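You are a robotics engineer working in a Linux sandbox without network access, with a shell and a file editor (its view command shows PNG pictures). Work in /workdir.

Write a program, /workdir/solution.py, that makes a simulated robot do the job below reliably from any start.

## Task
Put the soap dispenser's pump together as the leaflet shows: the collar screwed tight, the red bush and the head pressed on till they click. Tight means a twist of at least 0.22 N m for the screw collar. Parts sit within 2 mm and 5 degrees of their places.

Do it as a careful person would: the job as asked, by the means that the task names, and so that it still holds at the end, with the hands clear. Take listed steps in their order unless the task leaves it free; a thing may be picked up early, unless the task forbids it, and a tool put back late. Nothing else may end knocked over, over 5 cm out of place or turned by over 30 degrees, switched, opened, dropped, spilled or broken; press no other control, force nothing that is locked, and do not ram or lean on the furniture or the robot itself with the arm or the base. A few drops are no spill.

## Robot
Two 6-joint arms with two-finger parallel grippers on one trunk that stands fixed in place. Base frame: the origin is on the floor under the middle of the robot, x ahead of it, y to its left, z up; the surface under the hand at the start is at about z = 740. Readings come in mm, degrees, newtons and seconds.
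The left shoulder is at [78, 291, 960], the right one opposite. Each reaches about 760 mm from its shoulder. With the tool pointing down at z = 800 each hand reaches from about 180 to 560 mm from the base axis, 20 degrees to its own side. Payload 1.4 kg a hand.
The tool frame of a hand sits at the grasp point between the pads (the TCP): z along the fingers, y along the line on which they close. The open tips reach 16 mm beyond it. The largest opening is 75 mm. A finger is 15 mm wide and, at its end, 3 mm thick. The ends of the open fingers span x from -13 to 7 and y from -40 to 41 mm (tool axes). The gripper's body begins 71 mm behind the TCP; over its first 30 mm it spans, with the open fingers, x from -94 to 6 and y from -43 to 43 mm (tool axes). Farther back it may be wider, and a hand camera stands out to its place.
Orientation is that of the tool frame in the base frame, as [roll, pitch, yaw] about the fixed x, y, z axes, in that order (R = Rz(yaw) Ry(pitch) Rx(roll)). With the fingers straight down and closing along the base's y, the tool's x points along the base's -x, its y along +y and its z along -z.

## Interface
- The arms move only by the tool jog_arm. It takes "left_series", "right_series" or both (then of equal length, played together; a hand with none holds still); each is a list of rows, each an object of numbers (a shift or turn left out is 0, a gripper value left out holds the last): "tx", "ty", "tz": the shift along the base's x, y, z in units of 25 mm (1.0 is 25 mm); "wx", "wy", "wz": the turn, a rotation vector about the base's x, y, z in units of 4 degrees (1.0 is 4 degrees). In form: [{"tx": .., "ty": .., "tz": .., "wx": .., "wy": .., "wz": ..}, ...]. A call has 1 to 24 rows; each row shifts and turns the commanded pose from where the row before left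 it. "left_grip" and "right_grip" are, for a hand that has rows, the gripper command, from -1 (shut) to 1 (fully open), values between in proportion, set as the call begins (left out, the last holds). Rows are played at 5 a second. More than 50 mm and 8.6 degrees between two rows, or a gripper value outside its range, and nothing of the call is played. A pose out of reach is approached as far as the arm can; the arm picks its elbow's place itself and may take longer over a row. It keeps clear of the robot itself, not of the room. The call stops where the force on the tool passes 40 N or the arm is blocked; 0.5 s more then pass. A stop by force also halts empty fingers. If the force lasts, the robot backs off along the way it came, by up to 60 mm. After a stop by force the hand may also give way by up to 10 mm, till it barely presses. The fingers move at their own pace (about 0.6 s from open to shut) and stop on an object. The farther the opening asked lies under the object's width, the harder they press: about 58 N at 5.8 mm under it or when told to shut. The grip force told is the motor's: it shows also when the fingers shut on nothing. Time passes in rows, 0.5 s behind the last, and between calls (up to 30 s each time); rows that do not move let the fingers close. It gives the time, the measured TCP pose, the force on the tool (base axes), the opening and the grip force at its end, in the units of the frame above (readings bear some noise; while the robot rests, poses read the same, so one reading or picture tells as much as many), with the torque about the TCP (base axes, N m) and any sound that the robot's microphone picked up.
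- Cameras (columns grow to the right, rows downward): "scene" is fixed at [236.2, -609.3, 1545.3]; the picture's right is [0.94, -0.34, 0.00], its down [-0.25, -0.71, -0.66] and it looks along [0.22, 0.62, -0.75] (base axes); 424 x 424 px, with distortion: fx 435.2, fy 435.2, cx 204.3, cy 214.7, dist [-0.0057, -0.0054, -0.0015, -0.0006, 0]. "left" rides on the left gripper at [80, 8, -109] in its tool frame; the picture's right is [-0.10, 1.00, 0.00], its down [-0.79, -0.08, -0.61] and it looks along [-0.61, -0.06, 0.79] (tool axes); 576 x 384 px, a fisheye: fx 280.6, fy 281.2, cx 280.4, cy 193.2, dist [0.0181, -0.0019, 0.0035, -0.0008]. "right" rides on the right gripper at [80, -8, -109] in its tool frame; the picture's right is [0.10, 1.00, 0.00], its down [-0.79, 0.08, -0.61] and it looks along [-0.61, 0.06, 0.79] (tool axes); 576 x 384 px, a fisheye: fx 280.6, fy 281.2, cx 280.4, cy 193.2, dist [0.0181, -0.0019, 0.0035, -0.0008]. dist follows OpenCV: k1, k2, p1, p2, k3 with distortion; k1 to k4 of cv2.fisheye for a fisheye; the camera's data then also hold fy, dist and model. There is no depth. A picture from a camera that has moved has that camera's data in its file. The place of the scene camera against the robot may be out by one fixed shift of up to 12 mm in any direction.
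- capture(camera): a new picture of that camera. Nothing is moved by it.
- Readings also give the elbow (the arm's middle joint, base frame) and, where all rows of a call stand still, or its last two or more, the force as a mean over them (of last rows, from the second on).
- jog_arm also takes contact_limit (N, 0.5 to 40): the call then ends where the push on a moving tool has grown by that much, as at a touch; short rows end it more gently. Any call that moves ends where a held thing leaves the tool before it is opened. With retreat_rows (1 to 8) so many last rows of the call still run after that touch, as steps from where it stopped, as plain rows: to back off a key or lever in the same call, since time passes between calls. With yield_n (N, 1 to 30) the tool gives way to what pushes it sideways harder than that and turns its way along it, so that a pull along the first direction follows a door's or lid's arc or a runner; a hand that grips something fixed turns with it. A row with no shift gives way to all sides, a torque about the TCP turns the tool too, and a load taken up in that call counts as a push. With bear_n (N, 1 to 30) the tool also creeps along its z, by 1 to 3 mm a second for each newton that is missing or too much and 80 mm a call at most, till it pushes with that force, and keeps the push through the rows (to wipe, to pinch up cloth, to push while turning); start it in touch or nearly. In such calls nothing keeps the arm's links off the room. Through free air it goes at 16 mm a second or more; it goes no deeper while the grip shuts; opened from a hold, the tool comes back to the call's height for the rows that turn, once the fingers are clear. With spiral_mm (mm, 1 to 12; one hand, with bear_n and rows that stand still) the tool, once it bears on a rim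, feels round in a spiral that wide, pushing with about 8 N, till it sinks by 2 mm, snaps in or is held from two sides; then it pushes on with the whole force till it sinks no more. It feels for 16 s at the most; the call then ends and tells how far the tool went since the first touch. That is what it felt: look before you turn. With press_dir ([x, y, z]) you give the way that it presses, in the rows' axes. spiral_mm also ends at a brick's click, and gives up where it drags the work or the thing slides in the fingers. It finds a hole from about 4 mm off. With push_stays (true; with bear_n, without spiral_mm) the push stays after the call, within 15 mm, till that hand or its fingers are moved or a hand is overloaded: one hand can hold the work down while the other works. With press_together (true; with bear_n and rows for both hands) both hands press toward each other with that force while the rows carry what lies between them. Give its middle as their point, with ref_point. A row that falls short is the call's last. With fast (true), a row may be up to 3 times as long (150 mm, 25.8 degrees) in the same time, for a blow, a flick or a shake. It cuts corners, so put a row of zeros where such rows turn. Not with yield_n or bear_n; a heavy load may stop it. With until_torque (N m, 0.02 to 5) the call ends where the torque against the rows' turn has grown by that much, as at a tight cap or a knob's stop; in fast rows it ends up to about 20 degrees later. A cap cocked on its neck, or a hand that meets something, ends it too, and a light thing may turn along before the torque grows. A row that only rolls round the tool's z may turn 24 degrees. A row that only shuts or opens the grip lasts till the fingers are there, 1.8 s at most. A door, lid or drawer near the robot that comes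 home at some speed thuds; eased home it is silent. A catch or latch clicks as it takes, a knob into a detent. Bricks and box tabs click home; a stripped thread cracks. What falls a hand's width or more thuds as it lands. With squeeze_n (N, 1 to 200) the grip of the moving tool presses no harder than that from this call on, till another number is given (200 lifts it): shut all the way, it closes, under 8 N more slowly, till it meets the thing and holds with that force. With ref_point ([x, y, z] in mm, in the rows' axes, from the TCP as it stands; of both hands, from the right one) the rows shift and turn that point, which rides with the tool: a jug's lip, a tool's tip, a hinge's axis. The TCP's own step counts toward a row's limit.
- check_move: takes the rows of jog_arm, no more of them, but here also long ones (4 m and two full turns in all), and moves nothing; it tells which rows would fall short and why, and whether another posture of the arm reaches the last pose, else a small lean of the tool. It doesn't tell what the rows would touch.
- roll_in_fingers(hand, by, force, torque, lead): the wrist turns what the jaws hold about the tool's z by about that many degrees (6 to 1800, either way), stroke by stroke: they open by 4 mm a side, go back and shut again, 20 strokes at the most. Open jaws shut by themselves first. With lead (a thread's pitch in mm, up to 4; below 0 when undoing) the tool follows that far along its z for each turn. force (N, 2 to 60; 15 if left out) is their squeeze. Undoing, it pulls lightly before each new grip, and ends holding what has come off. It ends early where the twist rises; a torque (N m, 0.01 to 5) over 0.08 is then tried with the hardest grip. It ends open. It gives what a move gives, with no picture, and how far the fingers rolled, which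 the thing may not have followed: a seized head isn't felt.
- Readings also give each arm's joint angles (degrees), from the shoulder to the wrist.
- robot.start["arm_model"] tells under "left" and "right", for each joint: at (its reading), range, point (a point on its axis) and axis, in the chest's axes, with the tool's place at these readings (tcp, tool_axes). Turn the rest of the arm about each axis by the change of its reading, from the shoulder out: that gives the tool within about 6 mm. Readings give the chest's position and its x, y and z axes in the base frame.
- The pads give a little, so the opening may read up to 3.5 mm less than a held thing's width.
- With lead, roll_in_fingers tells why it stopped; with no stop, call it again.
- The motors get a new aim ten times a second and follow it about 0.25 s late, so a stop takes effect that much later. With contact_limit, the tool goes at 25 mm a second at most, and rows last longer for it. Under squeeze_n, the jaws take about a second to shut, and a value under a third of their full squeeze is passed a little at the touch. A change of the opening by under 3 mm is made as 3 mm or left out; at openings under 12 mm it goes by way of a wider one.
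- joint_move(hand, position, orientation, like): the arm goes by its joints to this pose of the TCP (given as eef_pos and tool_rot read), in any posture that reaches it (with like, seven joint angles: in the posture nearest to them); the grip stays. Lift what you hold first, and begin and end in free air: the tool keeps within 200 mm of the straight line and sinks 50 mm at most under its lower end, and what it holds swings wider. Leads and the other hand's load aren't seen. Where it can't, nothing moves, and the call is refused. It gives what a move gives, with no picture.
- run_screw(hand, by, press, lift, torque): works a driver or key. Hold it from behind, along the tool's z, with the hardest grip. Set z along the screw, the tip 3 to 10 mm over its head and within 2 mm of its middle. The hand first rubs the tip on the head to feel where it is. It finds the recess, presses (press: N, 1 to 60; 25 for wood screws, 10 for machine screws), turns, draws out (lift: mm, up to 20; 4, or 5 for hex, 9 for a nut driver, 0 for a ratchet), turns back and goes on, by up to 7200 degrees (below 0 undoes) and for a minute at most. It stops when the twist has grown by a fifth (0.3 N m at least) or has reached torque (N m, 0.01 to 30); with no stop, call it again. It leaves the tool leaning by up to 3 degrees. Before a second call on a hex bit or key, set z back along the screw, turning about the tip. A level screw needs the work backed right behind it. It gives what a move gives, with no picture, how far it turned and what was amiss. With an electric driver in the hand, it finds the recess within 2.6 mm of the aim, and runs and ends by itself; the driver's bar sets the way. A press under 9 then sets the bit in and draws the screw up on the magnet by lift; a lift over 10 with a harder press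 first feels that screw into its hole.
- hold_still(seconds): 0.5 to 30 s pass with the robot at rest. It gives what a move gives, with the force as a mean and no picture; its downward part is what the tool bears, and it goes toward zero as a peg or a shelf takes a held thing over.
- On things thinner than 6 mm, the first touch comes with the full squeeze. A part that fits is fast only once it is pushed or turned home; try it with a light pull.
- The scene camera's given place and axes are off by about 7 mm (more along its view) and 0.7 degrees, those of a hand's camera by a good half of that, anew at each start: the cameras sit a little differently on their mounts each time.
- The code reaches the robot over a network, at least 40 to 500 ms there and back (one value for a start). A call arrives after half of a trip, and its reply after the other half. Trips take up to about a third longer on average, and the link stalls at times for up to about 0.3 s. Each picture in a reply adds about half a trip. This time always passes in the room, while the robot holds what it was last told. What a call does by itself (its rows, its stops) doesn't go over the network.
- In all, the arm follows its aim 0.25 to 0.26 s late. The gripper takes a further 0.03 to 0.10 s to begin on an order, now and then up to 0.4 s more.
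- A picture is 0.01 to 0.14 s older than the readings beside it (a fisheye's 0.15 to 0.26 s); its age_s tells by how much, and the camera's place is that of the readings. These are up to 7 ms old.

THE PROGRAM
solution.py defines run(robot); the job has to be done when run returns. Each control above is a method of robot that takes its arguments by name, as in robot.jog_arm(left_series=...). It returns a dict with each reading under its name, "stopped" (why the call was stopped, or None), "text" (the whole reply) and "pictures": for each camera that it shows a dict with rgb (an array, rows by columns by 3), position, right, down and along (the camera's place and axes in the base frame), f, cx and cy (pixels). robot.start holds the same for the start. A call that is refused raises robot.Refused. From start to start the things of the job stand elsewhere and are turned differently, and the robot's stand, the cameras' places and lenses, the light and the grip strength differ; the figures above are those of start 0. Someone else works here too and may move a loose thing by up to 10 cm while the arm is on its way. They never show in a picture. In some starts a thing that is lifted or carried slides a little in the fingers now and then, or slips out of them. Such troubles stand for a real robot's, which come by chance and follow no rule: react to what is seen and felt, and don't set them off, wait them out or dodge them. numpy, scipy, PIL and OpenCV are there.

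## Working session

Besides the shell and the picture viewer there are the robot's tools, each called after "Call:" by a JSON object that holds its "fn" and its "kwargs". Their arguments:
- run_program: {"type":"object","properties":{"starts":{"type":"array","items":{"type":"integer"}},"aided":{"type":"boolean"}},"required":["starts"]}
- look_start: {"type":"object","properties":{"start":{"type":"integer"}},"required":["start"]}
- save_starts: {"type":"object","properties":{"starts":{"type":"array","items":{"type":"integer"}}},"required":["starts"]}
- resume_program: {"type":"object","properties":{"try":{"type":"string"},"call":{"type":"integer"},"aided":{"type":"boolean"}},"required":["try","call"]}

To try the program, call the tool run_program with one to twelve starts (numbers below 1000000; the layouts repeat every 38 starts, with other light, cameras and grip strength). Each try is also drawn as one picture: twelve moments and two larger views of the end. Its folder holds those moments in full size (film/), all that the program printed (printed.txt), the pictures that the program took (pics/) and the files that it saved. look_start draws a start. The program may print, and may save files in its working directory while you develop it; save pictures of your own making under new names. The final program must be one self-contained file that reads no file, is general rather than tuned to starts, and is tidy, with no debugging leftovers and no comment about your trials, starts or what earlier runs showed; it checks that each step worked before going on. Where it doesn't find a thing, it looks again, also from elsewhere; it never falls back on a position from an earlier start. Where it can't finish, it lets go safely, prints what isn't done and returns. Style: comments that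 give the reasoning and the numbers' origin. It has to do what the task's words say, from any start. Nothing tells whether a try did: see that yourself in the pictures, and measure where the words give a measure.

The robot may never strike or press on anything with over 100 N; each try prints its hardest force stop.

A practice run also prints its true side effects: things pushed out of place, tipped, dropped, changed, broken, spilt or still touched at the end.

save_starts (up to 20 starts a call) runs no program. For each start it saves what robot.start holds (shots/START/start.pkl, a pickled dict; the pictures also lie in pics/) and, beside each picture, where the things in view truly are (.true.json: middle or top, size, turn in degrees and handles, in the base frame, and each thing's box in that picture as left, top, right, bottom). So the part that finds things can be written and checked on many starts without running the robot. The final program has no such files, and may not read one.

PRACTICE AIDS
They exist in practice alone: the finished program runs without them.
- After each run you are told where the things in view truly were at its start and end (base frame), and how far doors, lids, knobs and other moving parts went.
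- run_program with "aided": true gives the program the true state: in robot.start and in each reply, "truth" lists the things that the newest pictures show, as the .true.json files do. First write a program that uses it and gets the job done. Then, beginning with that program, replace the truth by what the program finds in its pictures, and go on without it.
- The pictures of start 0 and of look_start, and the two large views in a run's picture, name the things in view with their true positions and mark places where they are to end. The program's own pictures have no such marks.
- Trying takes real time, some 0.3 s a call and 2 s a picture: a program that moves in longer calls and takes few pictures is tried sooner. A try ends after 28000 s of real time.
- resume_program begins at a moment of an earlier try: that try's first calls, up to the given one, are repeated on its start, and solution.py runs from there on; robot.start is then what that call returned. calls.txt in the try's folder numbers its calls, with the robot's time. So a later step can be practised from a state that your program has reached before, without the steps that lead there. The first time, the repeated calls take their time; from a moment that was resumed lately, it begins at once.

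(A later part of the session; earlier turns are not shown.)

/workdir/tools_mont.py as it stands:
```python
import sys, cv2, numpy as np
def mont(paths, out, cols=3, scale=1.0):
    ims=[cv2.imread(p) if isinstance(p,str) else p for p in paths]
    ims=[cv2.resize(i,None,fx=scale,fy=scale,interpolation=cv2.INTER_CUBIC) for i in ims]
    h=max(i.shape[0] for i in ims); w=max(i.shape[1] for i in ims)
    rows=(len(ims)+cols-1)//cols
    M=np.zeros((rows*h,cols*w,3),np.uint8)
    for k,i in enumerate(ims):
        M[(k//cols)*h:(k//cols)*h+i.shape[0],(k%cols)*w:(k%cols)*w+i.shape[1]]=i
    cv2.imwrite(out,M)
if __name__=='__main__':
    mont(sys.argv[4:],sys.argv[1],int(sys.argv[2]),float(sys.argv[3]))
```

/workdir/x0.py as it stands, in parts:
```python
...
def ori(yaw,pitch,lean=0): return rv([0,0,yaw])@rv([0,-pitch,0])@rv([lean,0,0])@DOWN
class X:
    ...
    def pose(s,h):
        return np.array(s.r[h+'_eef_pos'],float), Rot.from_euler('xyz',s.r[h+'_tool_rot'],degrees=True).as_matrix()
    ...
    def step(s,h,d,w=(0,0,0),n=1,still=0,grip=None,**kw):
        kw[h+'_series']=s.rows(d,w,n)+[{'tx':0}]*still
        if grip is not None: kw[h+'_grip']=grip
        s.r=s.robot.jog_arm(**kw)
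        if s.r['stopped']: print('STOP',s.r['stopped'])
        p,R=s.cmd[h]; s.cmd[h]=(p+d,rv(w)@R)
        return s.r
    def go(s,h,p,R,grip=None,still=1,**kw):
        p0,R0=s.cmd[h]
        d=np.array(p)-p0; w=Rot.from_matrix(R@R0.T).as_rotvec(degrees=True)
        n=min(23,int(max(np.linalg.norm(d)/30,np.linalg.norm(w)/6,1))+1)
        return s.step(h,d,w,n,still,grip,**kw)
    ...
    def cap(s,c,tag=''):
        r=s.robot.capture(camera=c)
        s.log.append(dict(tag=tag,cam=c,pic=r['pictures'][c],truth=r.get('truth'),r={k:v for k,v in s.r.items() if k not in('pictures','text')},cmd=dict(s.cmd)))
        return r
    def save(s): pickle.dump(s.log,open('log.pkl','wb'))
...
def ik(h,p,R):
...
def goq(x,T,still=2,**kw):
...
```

View /workdir/tmp/m.png

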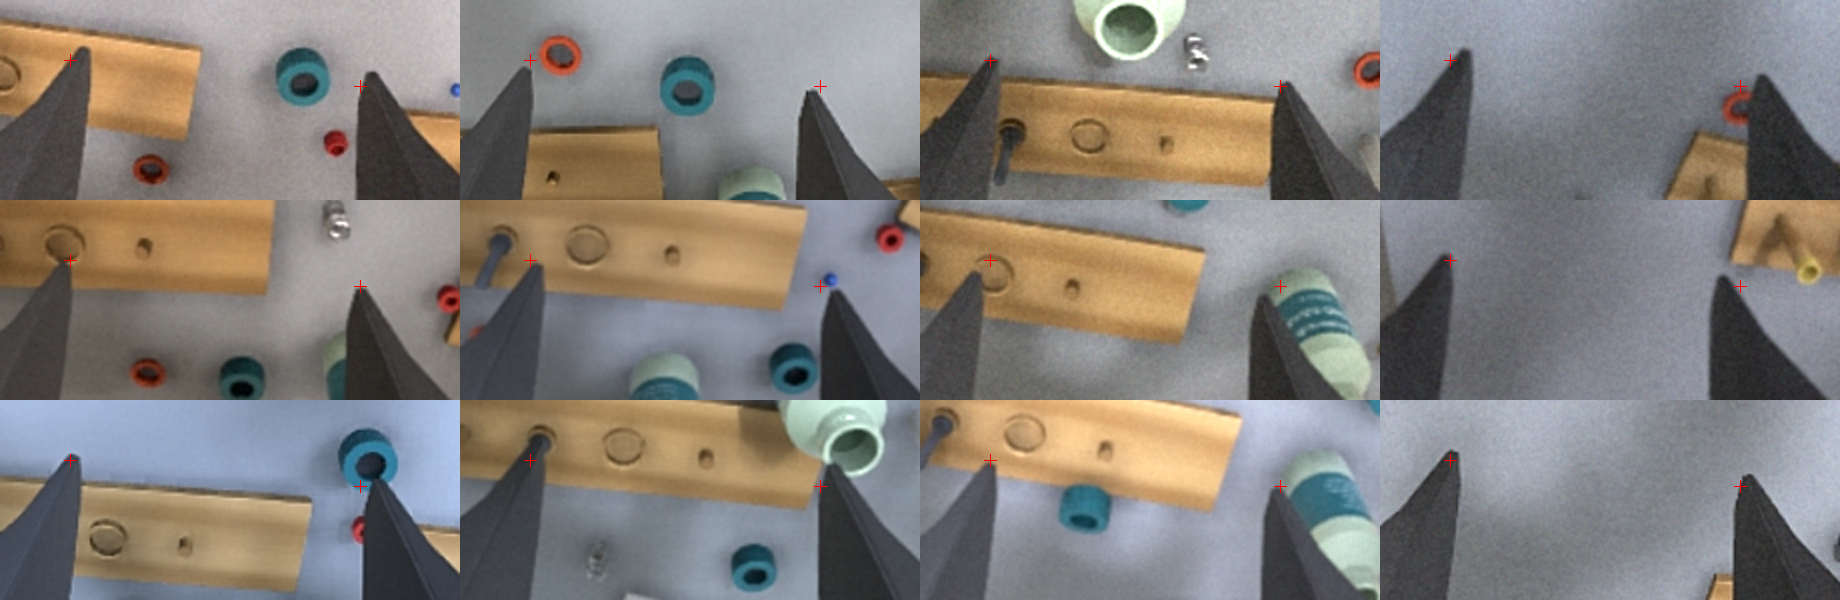

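```bash
cd /workdir; cat x0.py > solution.py; cat >> solution.py <<'E'
def run(robot):
    x=X(robot); out=open('out.txt','w'); np.set_printoptions(suppress=True,linewidth=200,precision=1)
    def rep(h,t): 
        p,R=x.pose(h); print(t,x.r['t'],'dp',p-x.cmd[h][0],'p',p,x.r[h+'_wrist_force'],x.r[h+'_grip_width'],x.r['stopped'],file=out)
    goq(x,{'left':ik('left',np.array([300,200,1000.]),ori(-40,0)),'right':ik('right',np.array([300,-200,1000.]),ori(40,40))})
    goq(x,{'right':ik('right',np.array([300,-70,940.]),ori(55,52))})
    for yaw,g in((-35,1),(-35,-1),(-125,-1),(-125,1),(55,1),(10,0)):
        goq(x,{'left':ik('left',np.array([375,45,915.]),ori(yaw,0))},left_grip=g,right_grip=1,still=4); rep('left','show'); x.cap('right','side'); x.cap('left','own')
    x.save()
    goq(x,{'left':ik('left',np.array([300,300,1000.]),ori(0,0)),'right':ik('right',np.array([300,-300,1000.]),ori(0,0))},right_grip=-1)
    h='right'; goq(x,{h:ik(h,np.array([340,-430,800.]),ori(-20,10))}); rep(h,'over')
    for k in range(16): x.step(h,np.array([0,0,-4.])); rep(h,'down')
    for k in range(4): x.step(h,np.array([0,0,8.])); rep(h,'up')
    x.go(h,[340,-430,790],ori(-20,10)); rep(h,'over')
    x.step(h,np.array([0,0,-60.]),n=20,contact_limit=8); rep(h,'contact')
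    x.cmd[h]=x.pose(h); x.step(h,np.array([0,0,30.]),n=3,still=2); rep(h,'up30')
    x.step(h,np.array([0,0,-25.]),n=3,still=2); rep(h,'down25')
    x.step(h,np.array([0,0,0.]),n=10,bear_n=10); rep(h,'bear'); print(x.r['text'][-400:],file=out)
    x.step(h,np.array([0,0,0.]),n=3); rep(h,'still')
    x.step(h,np.array([0,0,30.]),n=3,still=2); rep(h,'up30')
E
```

```text
(no output)
```

Call:
{"fn": "run_program", "kwargs": {"starts": [8], "aided": true}}

```text
start 8: the program ran to its end; ended at 62 s after 50 calls; force stops 0; side effects: none; picture: runs/011_start8/film.png
truly, at the start (base frame, mm): soap dispenser middle [549.0, 10.0, 811.0], turned 177.0 degrees; seal ring middle [552.0, -155.0, 745.0], turned -140.0 degrees; pump barrel middle [445.0, 340.0, 780.0], turned 176.0 degrees; dip tube middle [455.0, -298.0, 789.0], turned -90.0 degrees; valve ball middle [382.0, 198.0, 746.0], turned 35.0 degrees; pump spring middle [390.0, -325.0, 758.0], turned 102.0 degrees; pump piston middle [455.0, -234.0, 785.0], turned -90.0 degrees; guide bush middle [431.0, 37.0, 747.0], turned 168.0 degrees; screw collar middle [368.0, 25.0, 751.0], turned -78.0 degrees; pump head middle [545.0, 217.0, 753.0], turned -34.0 degrees; drying board middle [474.0, 196.0, 771.0], turned -92.0 degrees; drying board middle [455.0, -170.0, 777.0], turned -90.0 degrees
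truly, at the end (base frame, mm): soap dispenser middle [549.0, 10.0, 811.0], turned 177.0 degrees; seal ring middle [552.0, -155.0, 745.0], turned -140.0 degrees; pump barrel middle [445.0, 340.0, 780.0], turned 176.0 degrees; dip tube middle [455.0, -298.0, 789.0], turned -90.0 degrees; valve ball middle [382.0, 198.0, 746.0], turned 35.0 degrees; pump spring middle [390.0, -325.0, 758.0], turned 102.0 degrees; pump piston middle [455.0, -234.0, 785.0], turned -90.0 degrees; guide bush middle [431.0, 37.0, 747.0], turned 168.0 degrees; screw collar middle [368.0, 25.0, 751.0], turned -78.0 degrees; pump head middle [545.0, 217.0, 753.0], turned -34.0 degrees; drying board middle [455.0, -170.0, 777.0], turned -90.0 degrees; drying board middle [474.0, 196.0, 771.0], turned -92.0 degrees
STOP stopped in row 15 (right hand): the force on the tool changed by as much as was asked; the commanded pose now lies on the row's line, as far along as the tool got
```

```bash
cd /workdir; cat runs/011_*/out.txt | cut -c1-220; python3 - <<'E'
import pickle,cv2,numpy as np
from tools_mont import mont
L=pickle.load(open('runs/011_start8/log.pkl','rb'))
mont([cv2.rotate(np.clip(l['pic']['rgb'][:,:,::-1]*2.0,0,255).astype(np.uint8),cv2.ROTATE_180)[40:290,150:440] for l in L if l['tag']=='side'],'tmp/m.png',3,2.2)
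E
```

```text
show 7.2 dp [-1.3  2.2  3.1] p [373.7  47.2 918.1] [-3.2, 2.5, -0.6] 75.0 None
show 9.9 dp [-0.8  1.2  2.3] p [374.2  46.2 917.3] [-2.3, 3.4, -0.5] 0.0 None
show 14.2 dp [ 1.2  1.5 -4.4] p [376.2  46.5 910.6] [2.9, -2.8, 1.1] 0.0 None
show 16.4 dp [-0.7  1.8 -4.2] p [374.3  46.8 910.8] [-0.8, 0.2, -0.8] 74.8 None
show 23.8 dp [-2.  -0.9 -5. ] p [373.   44.1 910. ] [1.0, -1.3, -0.2] 74.8 None
show 26.9 dp [0.1 1.2 2.2] p [375.1  46.2 917.2] [-2.6, 2.9, -0.9] 37.8 None
over 32.8 dp [2.  0.3 2.5] p [ 342.  -429.7  802.5] [0.5, 0.6, 1.2] 0.0 None
down 33.6 dp [ 2.3 -0.   2.5] p [ 342.3 -430.   798.5] [-0.7, 0.8, 1.7] 0.0 None
down 34.4 dp [ 2.1 -0.2  2.9] p [ 342.1 -430.2  794.9] [-0.2, 1.0, 1.4] 0.0 None
down 35.2 dp [ 1.9 -0.1  3.9] p [ 341.9 -430.1  791.9] [0.4, 0.9, 2.1] 0.0 None
down 36.0 dp [ 1.8 -0.2  3.2] p [ 341.8 -430.2  787.2] [2.2, -0.6, 0.4] 0.0 None
down 36.8 dp [ 2.3 -0.9  4. ] p [ 342.3 -430.9  784. ] [-0.3, 0.7, 0.6] 0.0 None
down 37.6 dp [ 2.5 -0.5  3.2] p [ 342.5 -430.5  779.2] [1.2, -0.5, 1.9] 0.0 None
down 38.4 dp [ 2.2 -0.8  3. ] p [ 342.2 -430.8  775. ] [0.6, 1.0, 1.4] 0.0 None
down 39.2 dp [ 1.9 -1.1  3.1] p [ 341.9 -431.1  771.1] [0.0, 0.6, 1.3] 0.0 None
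down 40.0 dp [ 1.2 -0.9  3.5] p [ 341.2 -430.9  767.5] [-0.2, 0.3, 0.8] 0.0 None
down 40.8 dp [ 2.1 -1.   3. ] p [ 342.1 -431.   763. ] [-0.6, 0.6, 0.9] 0.0 None
down 41.6 dp [ 2.5 -1.6  3.7] p [ 342.5 -431.6  759.7] [-0.1, -0.4, 2.3] 0.0 None
down 42.4 dp [ 3.1 -1.5  5.6] p [ 343.1 -431.5  757.6] [-1.9, -0.2, 5.0] 0.0 None
down 43.1 dp [ 2.9 -1.7  9.2] p [ 342.9 -431.7  757.2] [-2.2, 0.6, 6.7] 0.0 None
down 43.9 dp [ 2.9 -1.6 12.8] p [ 342.9 -431.6  756.8] [-1.9, 1.1, 11.3] 0.0 None
down 44.7 dp [ 2.8 -1.6 16.3] p [ 342.8 -431.6  756.3] [-2.9, 1.7, 14.2] 0.0 None
down 45.5 dp [ 2.9 -1.4 19.9] p [ 342.9 -431.4  755.9] [-3.1, 1.1, 16.5] 0.0 None
up 46.3 dp [ 2.8 -1.4 12.8] p [ 342.8 -431.4  756.8] [-0.6, 0.3, 10.6] 0.0 None
up 47.1 dp [ 3.  -1.5  5.6] p [ 343.  -431.5  757.6] [0.5, 0.2, 5.7] 0.0 None
up 47.9 dp [ 2.8 -1.5 -1.5] p [ 342.8 -431.5  758.5] [2.3, -0.6, -1.2] 0.0 None
up 48.7 dp [-1.7  0.7 -4.1] p [ 338.3 -429.3  763.9] [-0.4, 0.4, -2.3] 0.0 None
over 49.9 dp [-4.   1.6 -5.2] p [ 336.  -428.4  784.8] [1.0, 0.4, -2.2] 0.0 None
contact 53.6 dp [ 2.  -0.5 28.2] p [ 342.  -430.5  758.2] [0.0, 0.2, 1.9] 0.0 stopped in row 15 (right hand): the force on the tool changed by as much as was asked; the commanded pose now lies on the row's line, as far a
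up30 55.2 dp [-5.1  2.2 -5. ] p [ 336.9 -428.3  783.2] [0.3, 0.2, -1.7] 0.0 None
down25 56.8 dp [ 0.3 -0.8  2.7] p [ 342.3 -431.3  765.9] [0.2, -0.6, 1.7] 0.0 None
bear 59.4 dp [ 0.8 -0.9 -6.8] p [ 342.8 -431.4  756.4] [-3.2, 1.3, 11.6] 0.0 None
11.6]
right_mean force: [-3.16, 1.51, 8.87]
right_moment: [0.01, 0.09, 0.0]
right_grip_width: 0.0
right_grasp_force: 37.0
right_joint angles: [-24.6, 29.1, 0.0, 123.6, 17.6, 89.3, -4.7]
right_elbow: [195.0, -361.9, 1191.0]
right joints allow a turn about the tool's z of: [130.0, -120.0]
chest position: [-0.0, 0.0, 960.1]
chest axes: [[1.0, 0.0, 0.0002], [0.0, 1.0, -0.0002], [-0.0002, 0.0002, 1.0]]
still 60.6 dp [ 0.8 -0.9 -6.8] p [ 342.8 -431.4  756.4] [-2.9, 1.9, 11.6] 0.0 None
up30 62.2 dp [ -2.7   1.2 -26.9] p [ 339.3 -429.3  766.3] [-0.2, 0.1, -1.6] 0.0 None
```

View /workdir/tmp/m.png

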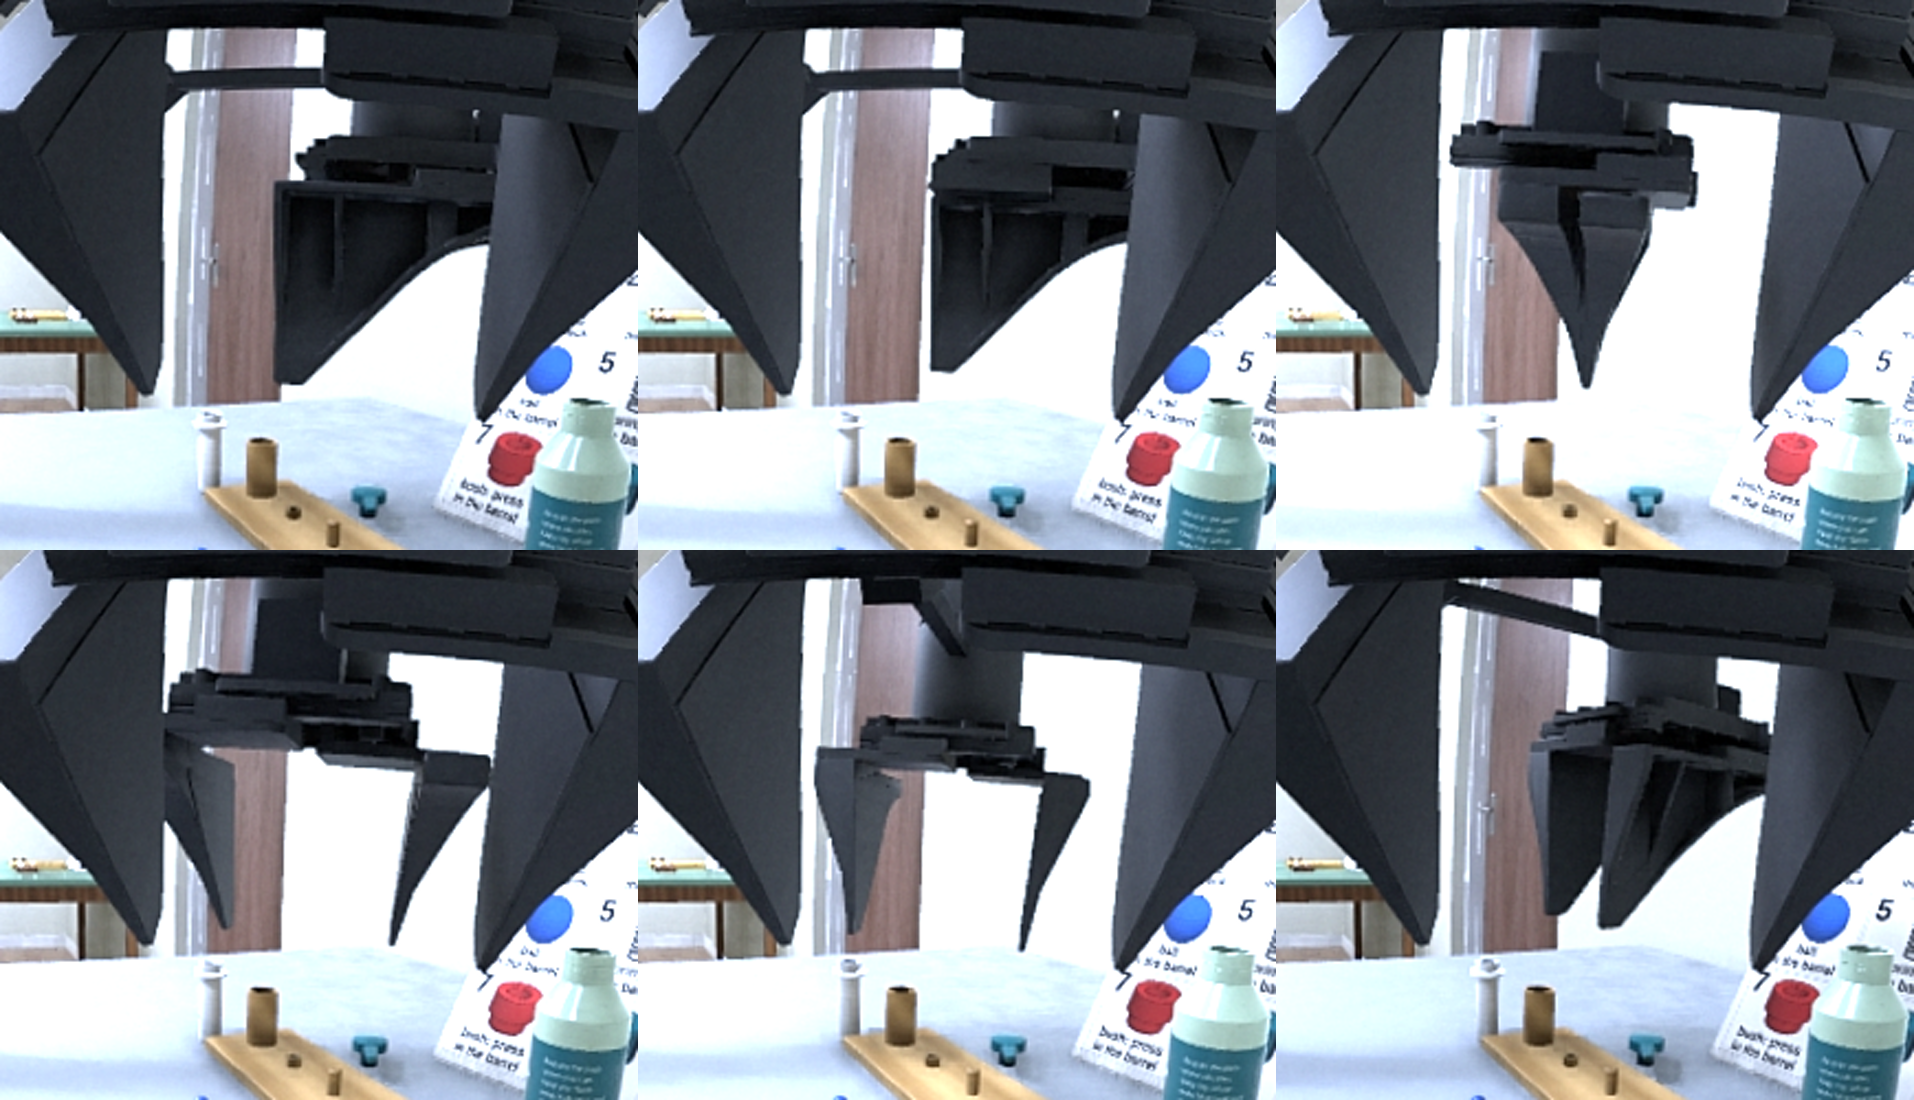

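```bash
cd /workdir && ls && cat x0.py
```

```text
pics
runs
shots
solution.py
start0
tmp
tools_mont.py
tools_plot.py
tools_shape.py
tools_truth.py
v0.py
x0.py
import numpy as np, time, pickle
from scipy.spatial.transform import Rotation as Rot
DOWN=np.diag([-1.,1,-1])
def rv(v): return Rot.from_rotvec(v,degrees=True).as_matrix()
def ori(yaw,pitch,lean=0): return rv([0,0,yaw])@rv([0,-pitch,0])@rv([lean,0,0])@DOWN
class X:
    def __init__(s,robot):
        s.robot=robot; s.r=robot.start; s.log=[]
        s.cmd={h:s.pose(h) for h in ('left','right')}
    def pose(s,h):
        return np.array(s.r[h+'_eef_pos'],float), Rot.from_euler('xyz',s.r[h+'_tool_rot'],degrees=True).as_matrix()
    def rows(s,d,w,n): return [dict(zip(['tx','ty','tz','wx','wy','wz'],[float(v) for v in np.r_[np.array(d)/n/25,np.array(w)/n/4]]))]*n
    def step(s,h,d,w=(0,0,0),n=1,still=0,grip=None,**kw):
        kw[h+'_series']=s.rows(d,w,n)+[{'tx':0}]*still
        if grip is not None: kw[h+'_grip']=grip
        s.r=s.robot.jog_arm(**kw)
        if s.r['stopped']: print('STOP',s.r['stopped'])
        p,R=s.cmd[h]; s.cmd[h]=(p+d,rv(w)@R)
        return s.r
    def go(s,h,p,R,grip=None,still=1,**kw):
        p0,R0=s.cmd[h]
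        d=np.array(p)-p0; w=Rot.from_matrix(R@R0.T).as_rotvec(degrees=True)
        n=min(23,int(max(np.linalg.norm(d)/30,np.linalg.norm(w)/6,1))+1)
        return s.step(h,d,w,n,still,grip,**kw)
    def show(s,h,tag=''):
        p,R=s.pose(h); pc,Rc=s.cmd[h]
        print(tag,h,'t',s.r['t'],'pos',p,'err',np.round(p-pc,1),'rot err',np.round(Rot.from_matrix(R@Rc.T).as_rotvec(degrees=True),1),'F',s.r[h+'_wrist_force'],'q',s.r[h+'_joint angles'],'w',s.r[h+'_grip_width'])
    def cap(s,c,tag=''):
        r=s.robot.capture(camera=c)
        s.log.append(dict(tag=tag,cam=c,pic=r['pictures'][c],truth=r.get('truth'),r={k:v for k,v in s.r.items() if k not in('pictures','text')},cmd=dict(s.cmd)))
        return r
    def save(s): pickle.dump(s.log,open('log.pkl','wb'))
def Rx(a): return rv([a,0,0])
def Ry(a): return rv([0,a,0])
def Rz(a): return rv([0,0,a])
BASE={'left':np.array([60.,300,960]),'right':np.array([60.,-300,960])}
def fk(h,q):
    R1=Rz(q[0]); p=BASE[h]+R1@[20,0,0]+R1@Ry(q[1])@[0,0,264]+R1@Ry(q[1]+q[2]-13.76)@[0,0,252.24]
    Rb=R1@Ry(q[1]+q[2]+q[3]); W=p+Rb@[0,0,74]
    R=Rb@Rx(q[4])@Rz(q[5])
    return W+R@[44,0,166.3],R
def ik(h,p,R):
    W=p-R@[44,0,166.3]-BASE[h]
    q0=np.degrees(np.arctan2(W[1],W[0])); M=Rz(-q0)@R
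    b=np.degrees(np.arctan2(M[0,2],M[2,2]))%360; q4=-np.degrees(np.arcsin(M[1,2])); q5=np.degrees(np.arctan2(M[1,0],M[1,1]))
    r=np.hypot(W[0],W[1])-20-74*np.sin(np.radians(b)); z=W[2]-74*np.cos(np.radians(b))
    c=(r*r+z*z-264**2-252.24**2)/(2*264*252.24)
    if c>1: return None
    e=np.arccos(c); q1=np.degrees(np.arctan2(r,z)-np.arctan2(252.24*np.sin(e),264+252.24*np.cos(e))); q2=np.degrees(e)+13.76
    return np.array([q0,q1,q2,b-q1-q2,q4,q5])
def qread(h,r):
    a=r[h+'_joint angles']; s=1 if h=='right' else -1
    return np.array([s*a[0],a[1],a[3],a[4],s*(a[5]-90),s*a[6]])
def elbow(h,q): return BASE[h]+Rz(q[0])@([20,0,0]+Ry(q[1])@[0,0,264])
def qfine(h,r):
    q0=qread(h,r); R0=Rot.from_euler('xyz',r[h+'_tool_rot'],degrees=True).as_matrix()
    def res(q):
        p,R=fk(h,q)
        return np.r_[(q-q0)/.04,(p-r[h+'_eef_pos'])/.1,(elbow(h,q)-r[h+'_elbow'])/.1,Rot.from_matrix(R@R0.T).as_rotvec(degrees=True)/.04]
    f=res(q0); J=np.array([(res(q0+1e-3*e)-f)*1e3 for e in np.eye(6)]).T
    return q0-np.linalg.lstsq(J,f,rcond=None)[0]
def qrows(h,q,Q):
    rows=[]; p0,R0=fk(h,q)
    for qq in Q:
        p,R=fk(h,qq); rows.append(dict(zip(['tx','ty','tz','wx','wy','wz'],[float(v) for v in np.r_[(p-p0)/25,Rot.from_matrix(R@R0.T).as_rotvec(degrees=True)/4]]))); p0,R0=p,R
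    return rows
LIM=np.array([[-140,140],[-85,115],[18,172],[-86,86],[-86,86],[-115,115]])
def okq(q): return q is not None and (q>LIM[:,0]).all() and (q<LIM[:,1]).all()
def goq(x,T,still=2,**kw):
    Q={}
    n=1
    for h,q in T.items():
        q0=ik(h,*x.cmd[h]); P=[fk(h,q0+(q-q0)*s) for s in np.linspace(0,1,11)]
        n=max(n,int(max(max(np.linalg.norm(b[0]-a[0])/40,np.degrees(Rot.from_matrix(b[1]@a[1].T).magnitude())/7.5) for a,b in zip(P,P[1:]))*10)+1)
    rows={h:qrows(h,ik(h,*x.cmd[h]),[ik(h,*x.cmd[h])+(q-ik(h,*x.cmd[h]))*min(1,k/n) for k in range(1,n+1+still)]) for h,q in T.items()}
    for k in range(0,n+still,24):
        x.r=x.robot.jog_arm(**{h+'_series':rows[h][k:k+24] for h in T},**kw)
        if x.r['stopped']: print('STOP',x.r['stopped'])
    for h,q in T.items(): x.cmd[h]=fk(h,q)
```

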